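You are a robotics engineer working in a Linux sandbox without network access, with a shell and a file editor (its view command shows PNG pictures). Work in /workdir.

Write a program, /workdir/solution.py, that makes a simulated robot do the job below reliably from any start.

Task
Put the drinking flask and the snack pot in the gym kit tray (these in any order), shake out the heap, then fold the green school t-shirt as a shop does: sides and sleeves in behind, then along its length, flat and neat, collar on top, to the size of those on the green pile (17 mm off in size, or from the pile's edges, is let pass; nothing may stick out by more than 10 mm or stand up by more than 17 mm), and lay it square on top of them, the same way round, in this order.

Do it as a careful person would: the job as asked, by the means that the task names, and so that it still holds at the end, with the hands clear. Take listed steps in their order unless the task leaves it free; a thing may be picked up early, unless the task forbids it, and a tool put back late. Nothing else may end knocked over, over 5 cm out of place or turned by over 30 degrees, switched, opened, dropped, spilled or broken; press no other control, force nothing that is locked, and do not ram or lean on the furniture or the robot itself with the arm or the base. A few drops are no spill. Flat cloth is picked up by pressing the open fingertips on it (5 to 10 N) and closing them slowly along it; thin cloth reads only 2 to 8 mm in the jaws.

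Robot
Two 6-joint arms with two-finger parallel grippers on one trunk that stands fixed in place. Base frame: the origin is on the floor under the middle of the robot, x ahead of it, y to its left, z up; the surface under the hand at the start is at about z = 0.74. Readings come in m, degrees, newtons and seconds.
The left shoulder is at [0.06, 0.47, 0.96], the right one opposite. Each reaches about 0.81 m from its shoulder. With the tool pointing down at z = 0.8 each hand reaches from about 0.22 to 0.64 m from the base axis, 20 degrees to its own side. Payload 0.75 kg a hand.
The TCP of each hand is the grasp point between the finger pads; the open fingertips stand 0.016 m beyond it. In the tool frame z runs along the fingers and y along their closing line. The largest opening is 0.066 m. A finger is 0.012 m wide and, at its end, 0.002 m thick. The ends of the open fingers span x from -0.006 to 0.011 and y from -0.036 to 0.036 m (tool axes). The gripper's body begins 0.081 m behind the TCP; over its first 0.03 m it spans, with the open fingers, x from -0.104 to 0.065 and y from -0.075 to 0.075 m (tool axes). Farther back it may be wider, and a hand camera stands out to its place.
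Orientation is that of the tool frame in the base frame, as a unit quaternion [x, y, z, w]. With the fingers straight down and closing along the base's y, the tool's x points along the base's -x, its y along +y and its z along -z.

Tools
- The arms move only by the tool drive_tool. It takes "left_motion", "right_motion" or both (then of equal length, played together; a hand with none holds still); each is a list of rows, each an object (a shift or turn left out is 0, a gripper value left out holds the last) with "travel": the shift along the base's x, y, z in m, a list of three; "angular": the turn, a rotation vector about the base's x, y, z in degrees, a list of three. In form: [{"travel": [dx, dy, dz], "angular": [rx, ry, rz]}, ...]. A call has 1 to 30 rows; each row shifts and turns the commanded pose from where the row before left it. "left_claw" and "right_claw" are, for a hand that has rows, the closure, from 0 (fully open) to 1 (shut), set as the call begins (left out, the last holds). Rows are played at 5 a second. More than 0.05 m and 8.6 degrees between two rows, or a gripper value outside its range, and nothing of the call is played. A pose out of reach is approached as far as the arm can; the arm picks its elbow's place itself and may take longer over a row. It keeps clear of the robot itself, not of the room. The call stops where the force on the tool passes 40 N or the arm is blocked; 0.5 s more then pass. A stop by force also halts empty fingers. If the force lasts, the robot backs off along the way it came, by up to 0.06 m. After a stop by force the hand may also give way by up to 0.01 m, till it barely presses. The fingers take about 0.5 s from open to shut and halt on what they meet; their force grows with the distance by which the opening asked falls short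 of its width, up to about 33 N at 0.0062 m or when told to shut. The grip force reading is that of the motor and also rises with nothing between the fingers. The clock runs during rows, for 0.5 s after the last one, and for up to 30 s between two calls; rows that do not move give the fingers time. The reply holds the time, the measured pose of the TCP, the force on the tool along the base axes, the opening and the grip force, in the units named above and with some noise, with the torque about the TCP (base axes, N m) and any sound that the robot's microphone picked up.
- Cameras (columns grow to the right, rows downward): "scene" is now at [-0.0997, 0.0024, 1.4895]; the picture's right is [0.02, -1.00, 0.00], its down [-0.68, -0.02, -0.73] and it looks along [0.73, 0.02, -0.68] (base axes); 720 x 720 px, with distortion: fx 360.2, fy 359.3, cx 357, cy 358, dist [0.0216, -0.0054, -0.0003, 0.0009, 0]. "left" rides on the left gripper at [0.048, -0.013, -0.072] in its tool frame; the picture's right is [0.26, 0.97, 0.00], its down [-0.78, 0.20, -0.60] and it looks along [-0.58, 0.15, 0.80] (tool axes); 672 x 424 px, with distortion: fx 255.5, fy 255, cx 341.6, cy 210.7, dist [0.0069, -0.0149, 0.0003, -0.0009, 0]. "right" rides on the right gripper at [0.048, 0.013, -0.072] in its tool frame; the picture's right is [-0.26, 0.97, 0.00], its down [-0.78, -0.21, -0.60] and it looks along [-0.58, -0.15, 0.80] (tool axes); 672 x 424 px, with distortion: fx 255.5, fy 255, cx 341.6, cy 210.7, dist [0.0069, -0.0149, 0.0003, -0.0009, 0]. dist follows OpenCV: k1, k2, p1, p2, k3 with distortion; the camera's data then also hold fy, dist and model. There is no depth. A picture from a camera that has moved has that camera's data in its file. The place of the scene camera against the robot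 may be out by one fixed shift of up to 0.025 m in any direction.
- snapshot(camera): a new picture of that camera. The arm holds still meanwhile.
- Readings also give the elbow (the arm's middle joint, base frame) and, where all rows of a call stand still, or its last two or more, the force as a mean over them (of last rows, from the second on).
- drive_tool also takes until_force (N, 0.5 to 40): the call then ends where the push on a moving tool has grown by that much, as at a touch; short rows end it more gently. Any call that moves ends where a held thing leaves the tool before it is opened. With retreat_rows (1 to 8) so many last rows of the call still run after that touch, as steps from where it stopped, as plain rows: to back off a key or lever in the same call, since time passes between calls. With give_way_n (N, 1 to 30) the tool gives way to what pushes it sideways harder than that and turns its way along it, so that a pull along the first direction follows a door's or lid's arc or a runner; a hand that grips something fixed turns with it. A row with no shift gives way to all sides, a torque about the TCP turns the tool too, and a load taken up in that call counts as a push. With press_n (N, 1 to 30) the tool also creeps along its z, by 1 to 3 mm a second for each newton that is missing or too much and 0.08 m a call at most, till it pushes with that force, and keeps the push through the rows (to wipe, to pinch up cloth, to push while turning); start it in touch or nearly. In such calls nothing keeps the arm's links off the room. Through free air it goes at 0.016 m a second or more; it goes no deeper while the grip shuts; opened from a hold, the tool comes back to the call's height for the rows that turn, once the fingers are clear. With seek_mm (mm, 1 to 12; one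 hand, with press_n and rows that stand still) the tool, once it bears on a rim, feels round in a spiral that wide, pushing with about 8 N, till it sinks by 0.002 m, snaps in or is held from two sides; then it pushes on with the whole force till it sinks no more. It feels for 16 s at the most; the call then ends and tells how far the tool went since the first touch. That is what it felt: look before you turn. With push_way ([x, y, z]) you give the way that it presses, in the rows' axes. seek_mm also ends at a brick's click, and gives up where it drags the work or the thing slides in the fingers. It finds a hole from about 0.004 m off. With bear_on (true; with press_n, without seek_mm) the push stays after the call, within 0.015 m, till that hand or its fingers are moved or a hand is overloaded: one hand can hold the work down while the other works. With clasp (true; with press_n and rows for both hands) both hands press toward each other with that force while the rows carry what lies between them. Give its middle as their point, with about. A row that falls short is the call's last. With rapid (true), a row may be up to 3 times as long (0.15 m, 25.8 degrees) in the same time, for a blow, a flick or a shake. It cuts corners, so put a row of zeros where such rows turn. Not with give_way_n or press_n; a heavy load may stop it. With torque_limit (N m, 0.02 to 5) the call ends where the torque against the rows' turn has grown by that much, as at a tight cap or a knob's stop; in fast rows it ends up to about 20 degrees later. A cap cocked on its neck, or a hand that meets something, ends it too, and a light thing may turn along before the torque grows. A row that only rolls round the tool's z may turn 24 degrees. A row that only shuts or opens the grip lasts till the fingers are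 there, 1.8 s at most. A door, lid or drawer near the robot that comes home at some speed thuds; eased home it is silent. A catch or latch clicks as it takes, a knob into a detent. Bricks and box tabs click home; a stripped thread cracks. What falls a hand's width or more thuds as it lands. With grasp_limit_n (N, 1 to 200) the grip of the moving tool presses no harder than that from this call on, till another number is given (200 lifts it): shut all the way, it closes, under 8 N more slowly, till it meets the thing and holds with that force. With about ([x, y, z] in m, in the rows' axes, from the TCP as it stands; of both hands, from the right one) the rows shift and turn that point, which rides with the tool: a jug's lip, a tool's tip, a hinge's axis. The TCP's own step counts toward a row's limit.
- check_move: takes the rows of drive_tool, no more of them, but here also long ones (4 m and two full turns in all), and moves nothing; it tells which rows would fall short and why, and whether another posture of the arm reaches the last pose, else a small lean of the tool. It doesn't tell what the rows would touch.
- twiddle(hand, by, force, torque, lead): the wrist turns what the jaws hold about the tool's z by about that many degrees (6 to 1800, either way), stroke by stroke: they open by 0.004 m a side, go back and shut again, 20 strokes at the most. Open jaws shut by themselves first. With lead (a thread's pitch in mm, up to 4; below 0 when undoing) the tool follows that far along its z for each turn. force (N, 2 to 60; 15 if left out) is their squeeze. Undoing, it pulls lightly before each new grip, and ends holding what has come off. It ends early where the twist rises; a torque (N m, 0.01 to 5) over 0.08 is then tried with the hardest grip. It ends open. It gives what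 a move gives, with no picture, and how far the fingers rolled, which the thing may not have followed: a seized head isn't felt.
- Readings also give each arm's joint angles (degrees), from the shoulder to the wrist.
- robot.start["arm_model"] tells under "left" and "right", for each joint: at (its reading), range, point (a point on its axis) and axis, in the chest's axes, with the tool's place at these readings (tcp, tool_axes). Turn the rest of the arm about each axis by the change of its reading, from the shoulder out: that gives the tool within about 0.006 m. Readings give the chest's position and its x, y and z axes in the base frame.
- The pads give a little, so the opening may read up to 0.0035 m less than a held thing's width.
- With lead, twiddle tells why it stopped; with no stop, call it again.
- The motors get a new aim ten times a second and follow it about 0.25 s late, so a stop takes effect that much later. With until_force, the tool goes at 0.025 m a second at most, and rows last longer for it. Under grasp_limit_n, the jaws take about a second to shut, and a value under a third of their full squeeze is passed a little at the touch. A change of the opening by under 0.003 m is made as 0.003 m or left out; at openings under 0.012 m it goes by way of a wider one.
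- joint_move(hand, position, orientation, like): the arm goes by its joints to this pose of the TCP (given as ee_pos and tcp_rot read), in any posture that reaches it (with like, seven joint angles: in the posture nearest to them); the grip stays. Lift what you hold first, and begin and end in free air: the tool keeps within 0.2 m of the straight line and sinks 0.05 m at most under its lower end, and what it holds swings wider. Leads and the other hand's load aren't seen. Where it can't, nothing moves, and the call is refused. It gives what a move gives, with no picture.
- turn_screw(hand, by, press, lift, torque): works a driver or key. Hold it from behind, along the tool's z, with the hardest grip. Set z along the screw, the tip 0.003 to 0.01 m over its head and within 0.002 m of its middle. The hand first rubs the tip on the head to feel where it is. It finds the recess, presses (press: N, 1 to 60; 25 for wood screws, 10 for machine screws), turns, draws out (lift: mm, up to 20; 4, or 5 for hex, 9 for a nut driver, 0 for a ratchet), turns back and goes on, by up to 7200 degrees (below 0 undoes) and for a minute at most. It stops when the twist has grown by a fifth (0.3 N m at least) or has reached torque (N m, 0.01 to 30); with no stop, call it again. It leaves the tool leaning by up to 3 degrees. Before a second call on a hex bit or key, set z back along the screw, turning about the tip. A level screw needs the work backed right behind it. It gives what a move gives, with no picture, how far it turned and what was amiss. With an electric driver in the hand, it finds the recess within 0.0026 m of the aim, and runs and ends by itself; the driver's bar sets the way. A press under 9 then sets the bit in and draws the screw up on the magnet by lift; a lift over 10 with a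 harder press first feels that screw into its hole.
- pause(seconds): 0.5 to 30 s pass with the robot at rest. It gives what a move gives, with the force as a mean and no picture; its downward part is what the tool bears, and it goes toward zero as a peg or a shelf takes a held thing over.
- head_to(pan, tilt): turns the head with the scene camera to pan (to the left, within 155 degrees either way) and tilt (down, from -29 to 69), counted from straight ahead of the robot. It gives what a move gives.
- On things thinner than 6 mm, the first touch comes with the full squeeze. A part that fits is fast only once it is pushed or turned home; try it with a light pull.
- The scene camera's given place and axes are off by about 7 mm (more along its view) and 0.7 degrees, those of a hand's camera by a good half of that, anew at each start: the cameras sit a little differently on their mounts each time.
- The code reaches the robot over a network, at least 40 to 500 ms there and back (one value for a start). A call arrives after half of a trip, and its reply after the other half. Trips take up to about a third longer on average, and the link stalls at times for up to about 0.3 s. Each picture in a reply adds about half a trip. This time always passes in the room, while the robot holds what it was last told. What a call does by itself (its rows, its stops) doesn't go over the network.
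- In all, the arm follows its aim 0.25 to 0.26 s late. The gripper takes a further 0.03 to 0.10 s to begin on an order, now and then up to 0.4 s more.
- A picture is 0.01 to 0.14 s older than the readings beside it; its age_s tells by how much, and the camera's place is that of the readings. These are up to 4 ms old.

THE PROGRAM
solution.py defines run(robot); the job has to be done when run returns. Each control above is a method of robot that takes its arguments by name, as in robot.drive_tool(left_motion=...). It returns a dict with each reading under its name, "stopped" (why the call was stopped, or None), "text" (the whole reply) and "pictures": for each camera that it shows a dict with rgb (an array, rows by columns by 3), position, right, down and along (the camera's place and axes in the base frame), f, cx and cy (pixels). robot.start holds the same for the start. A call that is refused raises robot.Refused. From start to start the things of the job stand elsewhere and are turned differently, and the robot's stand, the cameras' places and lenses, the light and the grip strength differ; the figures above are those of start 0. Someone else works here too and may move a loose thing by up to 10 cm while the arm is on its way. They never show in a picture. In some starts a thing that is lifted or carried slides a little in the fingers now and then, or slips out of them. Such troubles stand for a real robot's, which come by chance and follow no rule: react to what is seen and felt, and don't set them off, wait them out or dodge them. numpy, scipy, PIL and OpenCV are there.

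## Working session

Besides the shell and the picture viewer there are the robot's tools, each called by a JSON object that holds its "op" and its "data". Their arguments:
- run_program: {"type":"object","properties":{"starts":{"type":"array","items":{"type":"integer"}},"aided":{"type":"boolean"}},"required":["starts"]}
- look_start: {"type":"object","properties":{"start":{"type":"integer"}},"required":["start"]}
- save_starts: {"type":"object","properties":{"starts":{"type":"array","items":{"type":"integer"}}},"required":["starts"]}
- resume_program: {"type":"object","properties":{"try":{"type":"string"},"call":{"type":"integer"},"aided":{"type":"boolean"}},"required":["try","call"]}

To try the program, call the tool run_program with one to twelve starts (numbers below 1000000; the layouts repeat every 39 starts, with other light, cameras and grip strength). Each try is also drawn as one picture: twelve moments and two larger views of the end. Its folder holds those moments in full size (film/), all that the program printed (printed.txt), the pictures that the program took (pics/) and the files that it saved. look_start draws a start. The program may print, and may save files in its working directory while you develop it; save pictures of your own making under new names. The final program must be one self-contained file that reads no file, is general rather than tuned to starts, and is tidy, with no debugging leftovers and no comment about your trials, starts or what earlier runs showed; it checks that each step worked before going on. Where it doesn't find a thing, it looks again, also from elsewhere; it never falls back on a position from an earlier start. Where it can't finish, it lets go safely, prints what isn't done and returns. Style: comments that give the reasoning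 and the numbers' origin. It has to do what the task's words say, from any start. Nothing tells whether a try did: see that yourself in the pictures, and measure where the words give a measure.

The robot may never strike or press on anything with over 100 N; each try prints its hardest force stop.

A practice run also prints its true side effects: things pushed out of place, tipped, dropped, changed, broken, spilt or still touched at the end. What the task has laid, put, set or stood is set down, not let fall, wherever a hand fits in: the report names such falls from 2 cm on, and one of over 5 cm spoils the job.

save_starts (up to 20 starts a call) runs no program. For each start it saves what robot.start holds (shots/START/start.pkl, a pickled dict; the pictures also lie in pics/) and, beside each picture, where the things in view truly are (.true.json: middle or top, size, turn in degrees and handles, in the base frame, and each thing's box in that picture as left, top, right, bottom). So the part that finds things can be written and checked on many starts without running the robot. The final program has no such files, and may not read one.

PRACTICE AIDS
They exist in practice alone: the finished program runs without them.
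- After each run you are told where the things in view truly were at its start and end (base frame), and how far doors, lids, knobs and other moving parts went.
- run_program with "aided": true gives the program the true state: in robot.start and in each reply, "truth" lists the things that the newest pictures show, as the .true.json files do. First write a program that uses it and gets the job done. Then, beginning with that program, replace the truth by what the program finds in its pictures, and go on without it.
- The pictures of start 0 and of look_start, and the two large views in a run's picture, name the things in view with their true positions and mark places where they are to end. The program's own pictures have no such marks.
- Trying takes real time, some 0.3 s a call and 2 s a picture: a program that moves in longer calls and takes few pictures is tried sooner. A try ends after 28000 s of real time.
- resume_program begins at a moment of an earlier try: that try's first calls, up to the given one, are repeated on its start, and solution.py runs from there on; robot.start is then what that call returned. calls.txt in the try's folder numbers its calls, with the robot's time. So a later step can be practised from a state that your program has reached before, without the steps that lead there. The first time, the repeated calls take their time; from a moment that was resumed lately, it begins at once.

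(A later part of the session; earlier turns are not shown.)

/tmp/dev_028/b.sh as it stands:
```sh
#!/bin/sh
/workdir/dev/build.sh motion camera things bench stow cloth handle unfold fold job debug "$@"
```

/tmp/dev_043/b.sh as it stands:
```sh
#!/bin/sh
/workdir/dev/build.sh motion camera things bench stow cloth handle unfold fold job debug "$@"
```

```bash
cd /workdir/dev; cat b.sh; wc -l *.py; cat motion.py
```

```text
#!/bin/sh
/workdir/dev/build.sh motion camera things bench stow cloth handle unfold fold pile job debug "$@"
   127 bench.py
    23 cam.py
   107 camera.py
   183 cloth.py
    83 debug.py
    10 e1.py
    24 fake.py
   187 fold.py
   123 handle.py
    78 job.py
   141 lib0.py
     2 m1.py
     9 mont.py
   203 motion.py
    27 off.py
   147 pile.py
    11 sheet.py
   118 stow.py
    25 t_cal.py
    29 t_col.py
    22 t_th.py
   105 things.py
   105 unfold.py
  1889 total
import math

import cv2
import numpy as np
from scipy import ndimage, optimize
from scipy.spatial.transform import Rotation

# ----------------------------------------------------------------------------------------------
# The arms
# ----------------------------------------------------------------------------------------------
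HANDS = ("left", "right")
SIDE = {"left": 1.0, "right": -1.0}
OTHER = {"left": "right", "right": "left"}
SHOULDER = {hand: np.array([0.06, 0.47 * SIDE[hand], 0.96]) for hand in HANDS}
UPPER_ARM, FOREARM, WRIST_TO_TCP = 0.3059, 0.300, 0.200     # link lengths from arm_model
TCP_TO_TIP = 0.016
TABLE = 0.74
UP = np.array([0.0, 0.0, 1.0])
FINGERS_DOWN = Rotation.from_quat([0, 1, 0, 0])


class Trouble(Exception):
    """A step went wrong in a way that its caller has to deal with."""


def unit(v):
    return np.asarray(v, float) / max(np.linalg.norm(v), 1e-9)


def way(degrees):
    return np.array([math.cos(math.radians(degrees)), math.sin(math.radians(degrees))])


def bearing(v):
    return math.degrees(math.atan2(v[1], v[0]))


def wrap(degrees, period=360.0):
    return (degrees + period / 2) % period - period / 2


def at(xy, height):
    """The point so high above the table."""
    return np.array([xy[0], xy[1], TABLE + height])


def leaning(lean, towards):
    """The turn that swings hanging fingers by `lean` degrees towards that bearing."""
    return Rotation.from_rotvec([*(way(towards - 90) * lean), 0], degrees=True)


def tool(yaw=0.0, lean=0.0, towards=None):
    """Fingers down, closing across the bearing `yaw`, then leant (by default towards `yaw`)."""
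    return (leaning(lean, yaw if towards is None else towards)
            * Rotation.from_euler("z", yaw, degrees=True) * FINGERS_DOWN)


def yaw_of(turn):
    return bearing(turn.apply((0, 1, 0))) - 90


def outwards(hand, point):
    return bearing(np.asarray(point)[:2] - SHOULDER[hand][:2])


def posture(hand, tip, turn):
    """Inverse kinematics: the wrist's distance from the shoulder, then the angles of the shoulder and
    of the wrist's three joints."""
    wrist = tip - turn.apply(UP) * (WRIST_TO_TCP + TCP_TO_TIP) - SHOULDER[hand]
    span = np.clip(np.linalg.norm(wrist), 0.1, UPPER_ARM + FOREARM - 0.001)
    rise = math.atan2(math.hypot(wrist[0], wrist[1]), wrist[2])
    upper = rise - math.acos((UPPER_ARM ** 2 + span ** 2 - FOREARM ** 2) / (2 * UPPER_ARM * span))
    fore = rise + math.acos((FOREARM ** 2 + span ** 2 - UPPER_ARM ** 2) / (2 * FOREARM * span))
    axes = (Rotation.from_euler("ZY", [math.atan2(wrist[1], wrist[0]), fore]).inv() * turn).as_matrix()
    roll, spin = bearing(axes[:2, 2]), bearing((-axes[2, 0], axes[2, 1]))
    # The upper arm stands 11.3 degrees ahead of the shoulder's reading.
    return span, math.degrees(upper) - 11.3, roll, bearing((axes[2, 2], math.hypot(*axes[:2, 2]))), spin


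def reachable(hand, tip, turn):
    """Keeps off the joints' ends (70, 126 and 175 degrees) and the two singular postures. Close to full
    stretch, 0.606 m, the joints' friction reads as tens of newtons at the tool."""
    span, shoulder, roll, pitch, spin = posture(hand, tip, turn)
    return 0.2 < span < 0.588 and shoulder < 68 and 14 < pitch < 122 and abs(roll) < 130 and abs(spin) < 168


def within_reach(hand, tip, turn):
    """`turn`, leant from or to the shoulder by as little as lets the arm get there; else None."""
    towards = outwards(hand, tip)
    for lean in sorted(range(-40, 111, 2), key=abs):
        if reachable(hand, tip, leaning(lean, towards) * turn):
            short = lean - 2 * np.sign(lean)
            while abs(lean - short) > 0.3:
                middle = (short + lean) / 2
                if reachable(hand, tip, leaning(middle, towards) * turn):
                    lean = middle
                else:
                    short = middle
            return leaning(lean, towards) * turn
    return None


def blend(first, second, share):
    return Rotation.from_rotvec((second * first.inv()).as_rotvec() * share) * first


class Arms:
    """Moves the fingertips through way points. A way point is (tip, turn); None keeps either."""

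    def __init__(self, robot):
        self.robot = robot
        self.reply = robot.start if "left_ee_pos" in robot.start else robot.pause(seconds=0.5)
        self.aim, self.wish = {}, {}
        self.offset = {hand: np.zeros(3) for hand in HANDS}     # from the readings to the truth
        for hand in HANDS:
            self.take_over(hand)

    def take_over(self, hand):
        """After a stop the robot's commanded pose is the measured one."""
        self.aim[hand] = (self.tip(hand), self.turn(hand))
        self.wish[hand] = self.turn(hand)

    def turn(self, hand):
        return Rotation.from_quat(self.reply[hand + "_tcp_rot"])

    def tip(self, hand):
        return self.reply[hand + "_ee_pos"] + self.offset[hand] + self.turn(hand).apply(UP) * TCP_TO_TIP

    def opening(self, hand):
        return self.reply[hand + "_width"]

    def plan(self, paths, speed, rows, rapid):
        """The poses of all rows, five a second; the hands pass their way points together."""
        factor = 3 if rapid else 1
        longest, widest = min(speed * 0.2, 0.046 * factor), 8.4 * factor
        poses = {hand: [self.aim[hand]] for hand in paths}
        wish = {hand: self.wish[hand] for hand in paths}
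        for leg in range(max(map(len, paths.values()))):
            ends = {}
            for hand, path in paths.items():
                tip, turn = path[leg] if leg < len(path) else (None, None)
                ends[hand] = (poses[hand][-1][0] if tip is None else np.asarray(tip, float),
                              wish[hand] if turn is None else turn)
            count = max(rows[leg] if leg < len(rows) else 1, *(
                math.ceil(np.linalg.norm(ends[hand][0] - poses[hand][-1][0]) / longest - 1e-6)
                for hand in paths))
            while True:
                steps = {hand: self.leg(hand, poses[hand][-1][0], wish[hand], *ends[hand], count)
                         for hand in paths}
                sharpest = max(math.degrees((b[1] * a[1].inv()).magnitude()) for hand in paths
                               for a, b in zip([poses[hand][-1]] + steps[hand], steps[hand]))
                if sharpest <= widest:
                    break
                count = math.ceil(count * min(sharpest / widest, 30) + 0.01)
                if count > 120:
                    raise Trouble("no smooth way for the wrist")
            for hand in paths:
                poses[hand] += steps[hand]
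                wish[hand] = ends[hand][1]
        return poses, wish

    def leg(self, hand, tip, turn, end_tip, end_turn, count):
        steps = []
        for share in np.arange(1, count + 1) / count:
            point = tip + (end_tip - tip) * share
            pose = within_reach(hand, point, blend(turn, end_turn, share))
            if pose is None:
                raise Trouble(f"the {hand} hand cannot reach {np.round(point, 3)}")
            steps.append((point, pose))
        return steps

    def move(self, paths, speed=0.23, rows=(), claw=None, **options):
        """Plays the paths ({hand: way points}); `rows` are the least rows for each leg.
        Returns why the robot stopped short, or None."""
        poses, wish = self.plan(paths, speed, rows, options.get("rapid", False))
        motions = {}
        for hand in paths:
            tcp = [tip - turn.apply(UP) * TCP_TO_TIP for tip, turn in poses[hand]]
            turns = [turn for _, turn in poses[hand]]
            motions[hand] = [
                {"travel": (tcp[i + 1] - tcp[i]).tolist(),
                 "angular": (turns[i + 1] * turns[i].inv()).as_rotvec(degrees=True).tolist()}
                for i in range(len(tcp) - 1)]
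            closure = claw.get(hand) if isinstance(claw, dict) else claw
            if closure is not None:
                options[hand + "_claw"] = closure
        for first in range(0, len(motions[hand]), 30):
            try:
                self.reply = self.robot.drive_tool(
                    **{hand + "_motion": motions[hand][first:first + 30] for hand in paths}, **options)
            except self.robot.Refused as refusal:
                raise Trouble(f"a move was refused: {refusal}") from refusal
            stop = self.reply["stopped"] or ("out of reach" if "out of reach" in self.reply["text"] else None)
            if stop:
                for hand in paths:
                    self.take_over(hand)
                return stop
        for hand in paths:
            self.aim[hand], self.wish[hand] = poses[hand][-1], wish[hand]
        return None

    def picture(self, camera):
        return self.robot.snapshot(camera=camera)["pictures"][camera]
```

```bash
cd /workdir/dev; cat camera.py things.py bench.py
```

```text
# ----------------------------------------------------------------------------------------------
# The cameras
# ----------------------------------------------------------------------------------------------
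class View:
    """A picture with its camera. `fix` corrects the camera's place (m) and its aim (rad)."""

    def __init__(self, picture, fix=(0.0,) * 6):
        self.picture = picture
        self.rgb = picture["rgb"]
        self.place = np.array(picture["position"], float) + fix[:3]
        given = Rotation.from_matrix(np.array([picture[key] for key in ("right", "down", "along")]).T)
        self.axes = (Rotation.from_rotvec(fix[3:]) * given).as_matrix()
        self.focal = np.array([picture["f"], picture.get("fy", picture["f"])])
        self.centre = np.array([picture["cx"], picture["cy"]])
        self.dist = np.array(picture.get("dist", np.zeros(5)), float)

    def pixel(self, points):
        local = (np.asarray(points, float) - self.place) @ self.axes
        depth = np.maximum(local[..., 2], 1e-3)
        x, y = local[..., 0] / depth, local[..., 1] / depth
        k1, k2, p1, p2, k3 = self.dist
        square = np.minimum(x * x + y * y, 3.0)     # the lens model holds inside the picture only
        radial = 1 + square * (k1 + square * (k2 + square * k3))
        return np.stack([x * radial + 2 * p1 * x * y + p2 * (square + 2 * x * x),
                         y * radial + 2 * p2 * x * y + p1 * (square + 2 * y * y)], -1) * self.focal + self.centre

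    def ray(self, pixels):
        flat = ((np.asarray(pixels, float) - self.centre) / self.focal).reshape(-1, 1, 2)
        flat = cv2.undistortPoints(flat, np.eye(3), self.dist).reshape(-1, 2)
        return (np.c_[flat, np.ones(len(flat))] @ self.axes.T).reshape(*np.shape(pixels)[:-1], 3)

    def on_plane(self, pixels, height):
        """x and y of what these pixels show, if it is so high above the table."""
        rays = self.ray(pixels)
        return self.place[:2] + rays[..., :2] * (TABLE + height - self.place[2]) / rays[..., 2:]

    def sample(self, image, points):
        pixels = self.pixel(points).astype(np.float32)
        return cv2.remap(image, pixels[..., 0], pixels[..., 1], cv2.INTER_LINEAR)


def finger_fit(view, tip, turn, opening, side, shifts):
    """How well one open finger, a dark wedge against the table, fits at each shift in the picture."""
    def darkness(along, beyond):
        along, beyond = np.broadcast_arrays(np.atleast_1d(along), beyond)
        points = tip + turn.apply(np.c_[np.full(along.size, FINGER_EDGE), side * (opening / 2 + beyond), along])
        spots = view.pixel(points)[None] + shifts[:, None]
        return ndimage.map_coordinates(dark, [spots[..., 1], spots[..., 0]], order=1).mean(1)

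    grey = cv2.cvtColor(view.rgb, cv2.COLOR_RGB2GRAY).astype(np.float32)
    column, row = np.round(view.pixel(tip)).astype(int)
    bright = np.percentile(grey[max(row - 30, 0):row + 30, max(column - 40, 0):column + 40], 70)
    dark = np.clip((0.85 - grey / bright) / 0.65, 0, 1)
    back = np.linspace(0.002, 0.022, 6)
    beside = darkness(-back[:4], -0.006) + darkness(-back[:3], 0.010 + 0.6 * back[:3])
    return darkness(-back, 0.001 + 0.2 * back) - beside / 3 - darkness(0.005, np.array([-0.002, 0.001, 0.004])) / 2


FINGER_EDGE = 0.006     # tool x of the finger's edge that faces the head: half its width


def square(reach, step):
    steps = np.arange(-reach, reach + step / 2, step)
    return np.stack(np.meshgrid(steps, steps), -1).reshape(-1, 2)


def see_fingertips(shots):
    """For each shot (hand, view, tip, turn, opening) that shows both fingers: the hand, the point
    between their ends and its pixel. All are off by about the same shift, that of the camera."""
    shifts = square(30, 1.0)                        # 25 mm, 7 mm and 0.7 degrees, with room to spare
    fits = [ndimage.maximum_filter(finger_fit(*shot[1:], side, shifts).reshape(61, 61), 5)
            for shot in shots for side in (1, -1)]
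    shifts = shifts[np.argmax(ndimage.gaussian_filter(sum(fits), 1))] + square(5, 0.25)
    found = []
    for hand, view, tip, turn, opening in shots:
        fits = np.array([finger_fit(view, tip, turn, opening, side, shifts) for side in (1, -1)])
        if fits.max(1).min() > 0.35:
            point = tip + turn.apply((FINGER_EDGE, 0, 0))
            found.append((hand, point, view.pixel(point) + shifts[fits.argmax(1)].mean(0)))
    return found


def finger_gap_offset(view, tip, turn):
    """How far to one side a hand's camera sees the gap between its open fingers, black against the table."""
    across, edges = np.arange(0, 0.065, 0.0005), []
    for side in (1, -1):
        line = tip + turn.apply(np.c_[0 * across - FINGER_EDGE, across * side, 0 * across - 0.016])
        bright = ndimage.grey_closing(view.sample(view.rgb, line[None])[0].max(1), 11)     # without thin shadows
        edges.append(across[np.argmax(bright < 0.4 * np.median(bright[:40]))])
    return (edges[0] - edges[1]) / 2


def fit_camera(picture, sightings):
    """The correction of the head camera, and of each arm's readings, that puts the fingertips where
    they were seen. Also gives by how many pixels each sighting is missed."""
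    hands, points, pixels = (np.array(part) for part in zip(*sightings))
    likely = np.array([0.016] * 3 + [math.radians(0.7)] * 3 + [0.004] * 4)

    def misses(fix):
        offsets = np.where((hands == "left")[:, None], [*fix[6:8], 0], [*fix[8:], 0])
        return View(picture, fix[:6]).pixel(points + offsets) - pixels

    fix = optimize.least_squares(lambda fix: np.r_[misses(fix).ravel(), fix / likely * 0.7], np.zeros(10),
                                 x_scale=likely, loss="soft_l1", f_scale=1.5).x
    return fix[:6], {"left": np.r_[fix[6:8], 0], "right": np.r_[fix[8:], 0]}, np.linalg.norm(misses(fix), axis=1)


# ----------------------------------------------------------------------------------------------
# Finding the solid things
# ----------------------------------------------------------------------------------------------
TABLE_X, TABLE_Y = (0.215, 0.90), (-0.45, 0.52)      # the part of the table top that the head sees
BOARD = 0.006                                           # the board that all but the heap stand on
POT_LONG, POT_WIDE, POT_TALL = 0.064, 0.050, 0.033
FLASK_WIDE, FLASK_TALL, FLASK_BLUE = 0.043, 0.103, 0.068   # blue up to its white cap
TRAY_LONG, TRAY_WIDE, TRAY_TALL, TRAY_FLOOR = 0.150, 0.130, 0.030, 0.004
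PILE_LONG, PILE_WIDE, PILE_TALL = 0.214, 0.176, 0.042
PILE_TOP = BOARD + PILE_TALL


def ramp(values, low, high):
    return np.clip((values - low) / (high - low), 0, 1)


def colours(view, balance):
    """Hue (degrees), saturation and brightness, after the table's grey has been made neutral."""
    rgb = cv2.GaussianBlur(view.rgb.astype(np.float32), (0, 0), 0.6) * np.float32(balance.mean() / balance)
    return np.moveaxis(cv2.cvtColor(rgb + 3, cv2.COLOR_RGB2HSV), -1, 0)


def table_grey(view):
    """The median colour of the pale, bare table."""
    x, y = np.meshgrid(np.linspace(0.25, 0.85, 40), np.linspace(-0.12, 0.48, 40))
    rgb = view.sample(view.rgb, np.stack([x, y, np.full_like(x, TABLE)], -1)).reshape(-1, 3).astype(float)
    bare = rgb.min(1) > np.maximum(0.7 * rgb.max(1), 50)
    return np.median(rgb[bare] if bare.any() else rgb, axis=0)


def likeness(view, balance, hues, least_saturation, least_chroma):
    """From 0 to 1, how well each pixel fits this colour."""
    hue, saturation, brightness = colours(view, balance)
    hue = hue - 10 * ramp(brightness, 220, 255)     # overexposed, the warm colours turn yellower
    off = np.abs(wrap(hue - sum(hues) / 2)) - (hues[1] - hues[0]) / 2
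    return (ramp(-off, -4, 4) * ramp(saturation, least_saturation - 0.08, least_saturation + 0.08)
            * ramp(saturation * brightness, least_chroma * 0.8, least_chroma * 1.2)).astype(np.float32)


# Hues, least saturation and least chroma, each about halfway between the thing and the board.
BLUE, ORANGE, YELLOW = ((198, 250), 0.42, 15), ((-5, 25), 0.25, 66), ((28, 70), 0.25, 70)
GREEN = ((105, 186), 0.25, 3)       # overexposed, it turns cyan


def box(long, wide, low, high, radius=0.0):
    return np.array([[*(np.sign(way(angle)) * (long / 2 - radius, wide / 2 - radius) + way(angle) * radius), z]
                     for angle in range(15, 360, 30) for z in (low, high)])


def placed(shape, pose):
    """The points of a shape at the pose (x, y, yaw in degrees), standing on the board."""
    return Rotation.from_euler("z", pose[2], degrees=True).apply(shape) + at(pose, BOARD)


ROUND = np.array([way(angle) * FLASK_WIDE / 2 for angle in range(0, 360, 20)])
SHAPES = {
    "pot": (ORANGE, box(POT_LONG, POT_WIDE, POT_TALL - 0.006, POT_TALL)),
    "flask": (BLUE, np.array([[*rim, z] for rim in ROUND for z in (0, FLASK_BLUE)])),
    "tray": (YELLOW, box(TRAY_LONG, TRAY_WIDE, 0, TRAY_TALL, 0.015)),
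    "pile": (GREEN, np.array([[x, y * side, z] for side in (1, -1) for z in (0.012, PILE_TALL - 0.002)
                              for x, y in ((0.102, 0.05), (0.085, 0.088), (-0.092, 0.084), (-0.105, 0.04))])),
}


def outline_fit(view, like, shape, pose, margin):
    """The colour's step across the shape's outline, `margin` pixels to either side, from 0 to 1."""
    hull = cv2.convexHull(view.pixel(placed(shape, pose)).astype(np.float32))[:, 0].astype(float)
    edges = np.roll(hull, -1, 0) - hull
    lengths = np.linalg.norm(edges, axis=1) + 1e-9
    normals = np.c_[edges[:, 1], -edges[:, 0]] / lengths[:, None]
    spots = hull[:, None] + edges[:, None] * ((np.arange(16) + 0.5) / 16)[:, None]
    offsets = np.array([-1, -0.5, 0.5, 1])
    points = spots + normals[:, None] * offsets[:, None, None, None] * margin
    seen = ndimage.map_coordinates(like, [points[..., 1], points[..., 0]], order=1).mean(2)
    return -np.sign(offsets) @ seen @ lengths / lengths.sum() / 2


def locate(view, balance, name, near, within):
    """The best pose (x, y, yaw) of the named thing around `near`, and how well it fits."""
    colour, shape = SHAPES[name]
    like = likeness(view, balance, *colour)
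    cell = 0.004
    x, y = np.meshgrid(np.arange(*TABLE_X, cell), np.arange(*TABLE_Y, cell), indexing="ij")
    plan = view.sample(like, np.stack([x, y, np.full_like(x, TABLE + BOARD + shape[:, 2].mean())], -1))
    # Patches of the thing's size that are full of its colour, with little of it around.
    size = max(int(np.ptp(shape[:, 1]) / cell), 3)
    fill = ndimage.uniform_filter(plan, size) - 0.5 * ndimage.uniform_filter(plan, 2 * size)
    fill[np.hypot(x - near[0], y - near[1]) > within] = -1
    peaks = np.argwhere(fill == ndimage.maximum_filter(fill, size // 2))
    spots = [(x[i, j], y[i, j]) for i, j in sorted(peaks, key=lambda peak: -fill[tuple(peak)])[:3]]
    per_metre = view.focal[0] / np.linalg.norm(at(spots[0], 0) - view.place)
    yaws = (0,) if name == "flask" else range(-75, 91, 15)
    poses = [np.array([spot[0] + ahead, spot[1], yaw])
             for spot in spots for yaw in yaws for ahead in (-0.012, 0, 0.012)]
    for margin in (0.012, 0.004):
        def misfit(pose):
            return -outline_fit(view, like, shape, pose, margin * per_metre)
        fits = [optimize.minimize(misfit, pose, method="Nelder-Mead", options={
            "initial_simplex": np.vstack([pose, pose + np.diag([margin / 2, margin / 2, 4])]),
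            "xatol": 0.05, "fatol": 3e-4, "maxfev": 120}) for pose in sorted(poses, key=misfit)[:4]]
        poses = [fit.x for fit in fits]
    best = min(fits, key=lambda fit: fit.fun)
    return np.array([*best.x[:2], wrap(best.x[2], 180)]), -best.fun


# ----------------------------------------------------------------------------------------------
# The robot at its table
# ----------------------------------------------------------------------------------------------
PARK = {"left": at((0.33, 0.40), 0.22), "right": at((0.33, -0.42), 0.22)}   # hides nothing from the head
BOARD_SIDE = ((0.52, -0.28), 0.28)      # where the right hand can work: middle and radius
FOUND = 0.35                            # least outline fit; things in full view reach 0.5 to 0.9


def closure(opening):
    return 1 - min(opening / 0.066, 1)


class Bench(Arms):
    """The arms together with the head camera, which is calibrated on their own fingertips."""

    def __init__(self, robot):
        super().__init__(robot)
        self.fix, self.balance = np.zeros(6), np.ones(3)       # the head camera's error and colour cast
        self.mount, self.hand_balance = 0.0, np.ones(3)         # the same for the right hand's camera
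        self.pile, self.pile_drawn = None, 0.0      # its pose, and how far it has been pushed to the left

    def look(self):
        return View(self.picture("scene"), self.fix)

    def lag(self, hand):
        """How far the soft arm rests from its command."""
        return self.tip(hand) - self.aim[hand][0]

    def go(self, paths, **options):
        """A move that has to arrive."""
        stop = self.move(paths, **options)
        if stop:
            raise Trouble(f"a move was stopped: {stop}")

    def spot(self, hand):
        return self.tip(hand)[:2]

    def span(self):
        return np.linalg.norm(self.spot("left") - self.spot("right"))

    def press(self, hands, force, rows, **options):
        """Feels down for what is below. The command creeps on under the tips, by 1 mm for 1.2 N."""
        stop = self.move({hand: [(None, None)] for hand in hands}, rows=[rows],
                         press_n=force, push_way=[0, 0, -1], **options)
        for hand in hands:
            self.aim[hand] = (np.r_[self.aim[hand][0][:2], self.tip(hand)[2] - force / 1200], self.aim[hand][1])
        return stop

    def grip(self, hands, opening, rows=4):
        """The rows move by a hair: in still ones the robot waits up to 5 s on fingers that creep."""
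        return self.move({hand: [(self.aim[hand][0] - UP * 0.0011 * (1 - row % 2), None) for row in range(rows)]
                          for hand in hands}, claw=closure(opening))

    def park(self, hands=HANDS):
        """Straight up off whatever is below, then aside. The way point between them makes a wrist that
        is wound up by half a turn or more go back the way it came."""
        paths = {}
        for hand in hands:
            tip, turn = self.aim[hand]
            above, (_, _, roll, _, spin) = at(tip, max(tip[2] - TABLE, 0.14)), posture(hand, tip, turn)
            unwound = turn * Rotation.from_euler("z", -(roll + spin) / 2, degrees=True)
            paths[hand] = [(above, None), ((above + PARK[hand]) / 2, blend(unwound, tool(), 0.25)), (PARK[hand], tool())]
        self.go(paths, claw=0)

    def calibrate(self):
        """The head camera's data are out by up to 5 cm on the table. The fingertips, held just over
        its bare parts, near and far, tie the picture to the arms."""
        self.reply = self.robot.head_to(pan=0, tilt=45)
        stations = [{"left": (0.29, 0.37), "right": (0.28, -0.10)}, {"left": (0.56, 0.38), "right": (0.47, -0.12)}]
        facing = tool(0, -15)       # leant towards the head, the fingers are seen at full length
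        shots = []
        for aside in (0, 0.02, -0.02):
            for station in stations:
                self.go({hand: [(at(self.aim[hand][0], max(self.aim[hand][0][2] - TABLE, 0.15)), None),
                                (at(np.add(xy, (-abs(aside), aside)), 0.15), facing),
                                (at(np.add(xy, (-abs(aside), aside)), 0.02), None)]
                         for hand, xy in station.items()}, claw=0)
                picture = self.picture("scene")
                shots += [(hand, View(picture), self.tip(hand), self.turn(hand), self.opening(hand)) for hand in HANDS]
            sightings = see_fingertips(shots)
            if len(sightings) >= 4:
                fix, offset, misses = fit_camera(picture, sightings)
                if np.sum(misses < 2) >= 4:
                    self.fix, self.offset, self.balance = fix, offset, table_grey(View(picture, fix))
                    close = self.hand_view()
                    self.hand_balance = table_grey(close)
                    self.mount = finger_gap_offset(close, self.tip("right"), self.turn("right"))
                    for hand in HANDS:
                        self.aim[hand] = (self.aim[hand][0] + offset[hand], self.aim[hand][1])
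                    return
        raise Trouble("the head camera does not find the fingertips")

    def hand_view(self):
        """From the right hand. Its camera sits up to a centimetre off its given place."""
        return View(self.picture("right"), np.r_[self.offset["right"] - self.turn("right").apply((0, self.mount, 0)), 0, 0, 0])

    def find(self, name, view=None, near=BOARD_SIDE, least=FOUND):
        """The pose of a solid thing. What the head misses, hidden or washed out by the light, the right
        hand's camera looks for too. Then the arms move, and both look again."""
        for station in (at((0.50, -0.28), 0.17), PARK["right"], at((0.46, -0.15), 0.2), None):
            view = view or self.look()
            pose, fit = locate(view, self.balance, name, *near)
            if fit > least:
                return pose
            close = self.hand_view()
            pose, fit = locate(close, self.hand_balance, name, *near)
            if fit > FOUND:
                # That camera's aim is out by some degrees; the tray, seen by both, tells how much.
                (here, first), (there, second) = (locate(*camera, "tray", *BOARD_SIDE)
                                                  for camera in ((view, self.balance), (close, self.hand_balance)))
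                agreed = min(first, second) > FOUND and np.linalg.norm(here[:2] - there[:2]) < 0.04
                return pose + (here - there) * agreed
            if station is not None:
                self.go({hand: [(self.aim[hand][0] + UP * 0.05, None), end]
                         for hand, end in zip(HANDS, ((PARK["left"], tool()), (station, tool(0, 10))))})
            view, near = None, BOARD_SIDE
        raise Trouble(f"the {name} is not to be seen")

    def see_from_hand(self, colour, around):
        """Where the right hand's camera sees the middle of this colour, near the point `around` and on
        its level; None if it doesn't."""
        view = self.hand_view()
        ground = np.asarray(around) + np.c_[square(0.06, 0.002), np.zeros(61 * 61)]
        weights = view.sample(likeness(view, self.hand_balance, *colour), ground[None])[0]
        return weights @ ground / weights.sum() if weights.sum() > 60 else None
```

```bash
cd /workdir/dev; cat stow.py cloth.py
```

```text
# ----------------------------------------------------------------------------------------------
# The flask and the pot go in the tray
# ----------------------------------------------------------------------------------------------
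# For each thing: its width in the jaws, the height of the grip, the height of its colour's top, how far
# it can slide down in the fingers and still be held, and its place in the tray (ahead, left). So
# staggered, the two leave room for the open fingers and neither hides the other from the head. The
# flask is held above its middle, where it hangs upright even if it turns between the pads.
STOWED = {"pot": (POT_WIDE, 0.024, POT_TALL, 0.022, (-0.024, -0.008)),
          "flask": (FLASK_WIDE, 0.071, FLASK_BLUE, 0.048, (0.036, 0.024))}
STOW_LEAN = 22          # lifts the far side of the gripper's body over the flask
OVER_ALL = 0.15         # fingertips this high clear the flask and hide nothing below from the head
RISING_LAG = 0.017      # a rising arm comes to rest about this much below its command
GLIMPSED = 0.15         # least outline fit of a thing that is tipped or half hidden


def turned(offset, yaw):
    return offset[0] * way(yaw) + offset[1] * way(yaw + 90)


def in_tray(pose, tray):
    ahead, left = turned(pose[:2] - tray[:2], -tray[2])
    return abs(ahead) < TRAY_LONG / 2 and abs(left) < TRAY_WIDE / 2


def stow(bench, hand="right"):
    """Ends only when both are seen in the tray, with the hand away."""
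    for attempt in range(8):
        bench.park()
        view = bench.look()
        tray = bench.find("tray", view)
        poses = {name: bench.find(name, view, least=GLIMPSED) for name in STOWED}
        left_out = [name for name in STOWED if not in_tray(poses[name], tray)]
        if not left_out:
            return
        for name in left_out:
            taken = take(bench, hand, name, poses[name])
            if taken:
                set_down(bench, hand, name, *taken)
            back = bench.tip(hand) - bench.turn(hand).apply(UP) * 0.08
            bench.go({hand: [(back, None), (at(back, OVER_ALL + RISING_LAG), None)]}, claw=None if taken else 0)
            if not taken:
                break
    raise Trouble("the flask and the pot are not both in the tray")


def take(bench, hand, name, pose):
    """Grips the thing and returns its pose and the tray's, or None. Both are looked for once more
    from above the thing, as someone may have moved them."""
    width, grip_height, top, _, _ = STOWED[name]
    for attempt in range(4):
        yaw = outwards(hand, pose) if name == "flask" else pose[2]
        turn = within_reach(hand, at(pose, 0.06), tool(yaw, STOW_LEAN))
        if turn is None:
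            raise Trouble(f"the {name} is out of reach")
        along, across = turn.apply(UP), turn.apply((0, 1, 0))
        tip = at(pose, BOARD + grip_height) + along * TCP_TO_TIP
        above = tip + along * (TABLE + OVER_ALL - tip[2]) / along[2]
        bench.go({hand: [(above, turn)]}, claw=0)
        view = bench.look()
        before, pose, tray = pose, bench.find(name, view, least=GLIMPSED), bench.find("tray", view)
        if (np.linalg.norm(pose[:2] - before[:2]) < 0.012 and np.allclose(bench.aim[hand][0], above)
                and (name == "flask" or abs(wrap(pose[2] - yaw, 180)) < 10)):
            break
    else:
        return None
    tip[:2] += pose[:2] - before[:2]
    # The fingers pass the thing by 8 mm a side, so the hand's camera lines them up from just above it.
    close = tip + along * (TABLE + BOARD + top + 0.018 - tip[2]) / along[2]
    if bench.move({hand: [(close - bench.lag(hand) * (1, 1, 0), None)]}, speed=0.15):
        return None
    seen = bench.see_from_hand(SHAPES[name][0], at(pose, BOARD + top - (0.02 if name == "flask" else 0)))
    if seen is None:
        return None
    tip += across * ((seen - tip) @ across)
    aside = across * ((tip - bench.tip(hand)) @ across)
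    stop = bench.move({hand: [(bench.aim[hand][0] + aside, None), (tip - bench.lag(hand) * (1, 1, 0), None)]}, speed=0.08)
    off = bench.tip(hand) - tip
    if stop or off[2] > 0.012 or abs(off @ across) > 0.008:       # a finger has landed on it
        return None
    bench.grip([hand], 0, rows=6)
    return (pose, tray) if abs(bench.opening(hand) - width) < 0.007 else None


def set_down(bench, hand, name, pose, tray):
    """Carries the held thing over the wall, high enough even if it slides, and stands it in its place."""
    width, _, top, slide, place = STOWED[name]
    gripped, turn, lift = bench.tip(hand), bench.aim[hand][1], TRAY_TALL + slide + 0.005

    def lost(path, speed=0.12):
        """After any other stop it is still held, and has to be set down before the fingers open."""
        return bench.move({hand: path}, speed=speed) and bench.opening(hand) < width - 0.02

    if lost([(gripped + UP * (lift + RISING_LAG), None)]):
        return
    high = gripped[2] + lift - bench.lag(hand)[2]
    for attempt in range(3):
        if name == "pot":
            turn = Rotation.from_euler("z", tray[2] - yaw_of(turn), degrees=True) * turn
        spot = tray[:2] + turned(place, tray[2]) + gripped[:2] - pose[:2]
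        if lost([(np.r_[bench.aim[hand][0][:2], high], None), (np.r_[spot, high], turn)]):
            return
        # The hand hides much of the tray now, so only a clear sight of it elsewhere counts.
        seen, fit = locate(bench.look(), bench.balance, "tray", tray, 0.13)
        if fit < FOUND or np.linalg.norm(seen[:2] - tray[:2]) < 0.012:
            break
        tray = seen
    # How low it hangs is not known, so it goes down by feel from where it could first touch.
    low = np.r_[spot, gripped[2] + TRAY_FLOOR + slide] - bench.lag(hand) * (1, 1, 0)
    if lost([(np.r_[low[:2], bench.aim[hand][0][2]], None), (low, None)], 0.08):
        return
    for attempt in range(5):
        before = bench.tip(hand)[2]
        bench.press([hand], 3, rows=8)
        if before - bench.tip(hand)[2] < 0.004 or bench.tip(hand)[2] < gripped[2] + TRAY_FLOOR + 0.002:
            break
    bench.grip([hand], width + 0.013)


# ----------------------------------------------------------------------------------------------
# Seeing the shirt
# ----------------------------------------------------------------------------------------------
CELL = 0.002
PLAN = np.stack(np.meshgrid(np.arange(0.19, 0.93, CELL), np.arange(-0.46, 0.52, CELL), indexing="ij"), -1)


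def from_plan(cells):
    return PLAN[0, 0] + np.asarray(cells, float) * CELL


def to_plan(points):
    return (np.asarray(points, float) - PLAN[0, 0]) / CELL


def resampled(ring, step):
    """Evenly spaced points round a closed outline."""
    ring = np.vstack([ring, ring[:1]])
    run = np.r_[0, np.cumsum(np.linalg.norm(np.diff(ring, axis=0), axis=1))]
    return np.stack([np.interp(np.arange(0, run[-1], step), run, part) for part in ring.T], -1)


# The flat shirt, measured in the head's picture: (up from the hem, to the left of the middle line).
# Hem corner, armpit, the sleeve's two corners, shoulder and the neck's point.
HALF = np.array([(0, 0.154), (0.24, 0.158), (0.232, 0.198), (0.322, 0.255), (0.376, 0.147), (0.42, 0.051)])
SHIRT_LONG = HALF[-1, 0]
EDGE = resampled(np.vstack([HALF, (0.40, 0), HALF[::-1] * (1, -1)]), 0.004)
# The corners that it is handled by, each with a point 3 cm in along the corner's bisector.
CORNERS = {(name, side): np.array([tip, tip + 0.03 * way(inwards)]) * (1, side) for side in (1, -1)
           for name, tip, inwards in (("hem", HALF[0], -45), ("sleeve", HALF[3], -105))}


def printed(green, rgb):
    """The yellow sun and the white letters: holes in the green that hold far more red than it does."""
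    cloth = green > 0.5
    red = rgb[..., 0].astype(float)
    return ndimage.binary_fill_holes(cloth) & ~cloth & (red > min(2 * np.median(np.r_[red[cloth], 0]) + 20, 235))


class Cloth:
    """The shirt as the head sees it, drawn from straight above as if it were `height` thick."""

    def __init__(self, view, balance, pile, height, on_pile=False):
        """The pile is blanked out; with `on_pile`, all but the pile and 10 cm around it."""
        ground, margin = np.dstack([PLAN, np.full(PLAN.shape[:2], TABLE + height)]), 0.2 if on_pile else 0.02
        hull = cv2.convexHull(view.pixel(placed(box(PILE_LONG + margin, PILE_WIDE + margin, 0, PILE_TALL), pile)).astype(np.int32))
        green = likeness(view, balance, *GREEN)
        green *= cv2.fillConvexPoly(np.zeros_like(green), hull, 1) == on_pile
        self.green = view.sample(green, ground)
        self.rgb = view.sample(view.rgb, ground)
        parts, count = ndimage.label(ndimage.binary_closing(self.green > 0.5, iterations=2))
        sizes = np.bincount(parts.ravel(), minlength=2)[1:]
        self.mask = ndimage.binary_fill_holes(parts == 1 + np.argmax(sizes))
        self.area = self.mask.sum() * CELL ** 2
        if self.area < 0.008:
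            raise Trouble("the shirt is not to be seen")
        self.points = PLAN[self.mask]
        self.outside = (ndimage.distance_transform_edt(~self.mask) - ndimage.distance_transform_edt(self.mask)) * CELL
        self.middle = self.points.mean(0)
        self.print = PLAN[printed(self.green, self.rgb) & self.mask]
        outline = max(cv2.findContours(self.mask.astype(np.uint8), cv2.RETR_EXTERNAL, cv2.CHAIN_APPROX_NONE)[0], key=len)
        self.outline = resampled(ndimage.gaussian_filter1d(from_plan(outline[:, 0, ::-1]), 1.5, axis=0, mode="wrap"), CELL)

    def inwards(self, point, radius=0.04):
        """From a point of the outline into the cloth."""
        return unit(self.points[np.linalg.norm(self.points - point, axis=1) < radius].mean(0) - point)

    def corners(self, radius=0.04):
        """The outline's points where the cloth fills under 140 degrees of a circle round them."""
        disc = cv2.getStructuringElement(cv2.MORPH_ELLIPSE, (2 * round(radius / CELL) + 1,) * 2).astype(np.float32)
        filled = cv2.filter2D(self.mask.astype(np.float32), -1, disc / disc.sum())
        angles = 360 * ndimage.map_coordinates(filled, to_plan(self.outline).T, order=1)
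        sharpest = (angles == ndimage.minimum_filter1d(angles, 31, mode="wrap")) & (angles < 140)
        return self.outline[sharpest], angles[sharpest]

    def tips(self, point):
        """The outline's points that lie farther from `point` than their neighbours, farthest first."""
        far = np.linalg.norm(self.outline - point, axis=1)
        peaks = np.flatnonzero(far == ndimage.maximum_filter1d(far, 41, mode="wrap"))
        return self.outline[peaks[np.argsort(-far[peaks])]]

    def corner_near(self, tip, inner):
        """The outline's corner that is expected at `tip`, pointing away from `inner`; or None."""
        near = self.outline[np.linalg.norm(self.outline - tip, axis=1) < 0.035]
        return near[np.argmax(near @ (tip - inner))] if len(near) else None

    def pose_from_grips(self, left, right):
        """Laid down from two grips, the shirt lies doubled along the line between them. The pair of
        points on its edge that best explains the outline tells which part lies where. Returns
        the pose of the part that reaches farthest towards the robot, and the mean misfit."""
        span, across = np.linalg.norm(left - right), unit(left - right)
        bins = np.arange(0.07, span - 0.04, 0.01)

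        def free_edge(points, start, line):
            edge = np.zeros(len(bins) + 1)
            np.maximum.at(edge, np.digitize((points - start) @ line, bins), np.abs(beside(points, start, line)))
            return edge[1:-1]

        def misfit(pair):
            line = unit(pair[0] - pair[1])
            gaps = free_edge(EDGE, pair.mean(0) - line * span / 2, line) - seen
            # The crease may have rolled by some 2 cm either way.
            return np.minimum(np.abs(gaps - np.clip(np.median(gaps), -0.02, 0.03)), 0.03).mean()

        seen = free_edge(self.points, right, across)
        grips = np.array([point + unit((0.22, 0) - point) * 0.018 for point in EDGE[::2]])
        pairs = [np.array([first, second]) for first in grips[grips[:, 1] >= 0] for second in grips
                 if -0.025 < np.linalg.norm(first - second) - min(span, 0.48) < 0.05]
        pair = min(pairs, key=misfit)
        error, depths = misfit(pair), beside(EDGE, pair[1], unit(pair[0] - pair[1]))
        if depths.max() > -depths.min():
            pair = pair * (1, -1)
        yaw = bearing(across) - bearing(pair[0] - pair[1])
        pose = np.r_[(left + right) / 2 - turned(pair.mean(0), yaw), yaw]
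        return self.fit(pose, EDGE[beside(on_shirt(pose, EDGE), right, across) < -0.06]), error

    def gaps(self, points):
        """How far these points lie outside the cloth."""
        return ndimage.map_coordinates(self.outside, to_plan(points).T, order=1, mode="nearest")

    def fit(self, pose, edge=EDGE):
        """The pose near this one that lays these points of the flat shirt's edge on the outline."""
        for scale in (0.02, 0.005):
            pose = pose + optimize.least_squares(lambda step: self.gaps(on_shirt(pose + step, edge)), np.zeros(3),
                                                 loss="cauchy", f_scale=scale, x_scale=(0.01, 0.01, 3)).x
        return pose

    def nearest(self, point):
        return self.outline[np.argmin(np.linalg.norm(self.outline - point, axis=1))]

    def sides(self, pose, stations):
        """How far the cloth reaches to the right and left of the pose's line, at each station along it."""
        along, aside = in_shirt(pose, self.points).T
        bands = [aside[np.abs(along - station) < 0.012] for station in stations]
        return np.array([(band.min(), band.max()) if len(band) else (0, 0) for band in bands]) + (-CELL / 2, CELL / 2)

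    def oblong(self, yaw):
        """The shirt with its sides folded in, its collar roughly towards `yaw`: the pose of the middle of
        its straight end, its length, and its widths from that end to the collar."""
        pose = np.r_[self.middle, yaw]
        for _ in range(3):
            along, aside = in_shirt(pose, self.points).T
            # A corner that stands up seems to lie farther off, so the middle one of five ends counts.
            first = np.median([np.min(along[np.abs(aside - band) < 0.01], initial=along.mean())
                               for band in np.linspace(-0.06, 0.06, 5)]) - CELL / 2
            last = np.percentile(along, 99.9)
            stations = np.linspace(first + 0.04, last - 0.04, 7)
            sides = self.sides(pose, stations)
            slope, aside = np.polyfit(stations - first, sides.mean(1), 1)
            pose = np.r_[on_shirt(pose, (first, aside)), pose[2] + math.degrees(slope)]
        return pose, last - first, sides[:, 1] - sides[:, 0]


def beside(points, start, line):
    """How far the points lie to the right of this line."""
    return (points - start) @ (line[1], -line[0])


def on_shirt(pose, points):
    """Where points of the flat shirt lie; its pose is the middle of the hem and the collar's bearing."""
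    return pose[:2] + np.asarray(points) @ np.array([way(pose[2]), way(pose[2] + 90)])


def in_shirt(pose, points):
    return (np.asarray(points)[..., :2] - pose[:2]) @ np.array([way(pose[2]), way(pose[2] + 90)]).T


def from_other_end(pose, length):
    return np.r_[on_shirt(pose, (length, 0)), wrap(pose[2] + 180)]


def see_shirt(bench, height=0.005):
    return Cloth(bench.look(), bench.balance, bench.pile, height)


def see_pile(bench):
    """The pile, drawn at the height of a third shirt's edges, and the middle of the print on top."""
    top = Cloth(bench.look(), bench.balance, bench.pile, PILE_TOP + 0.02, on_pile=True)
    if len(top.print) < 200:
        raise Trouble("no print shows on top of the pile")
    return top, top.print.mean(0)
```

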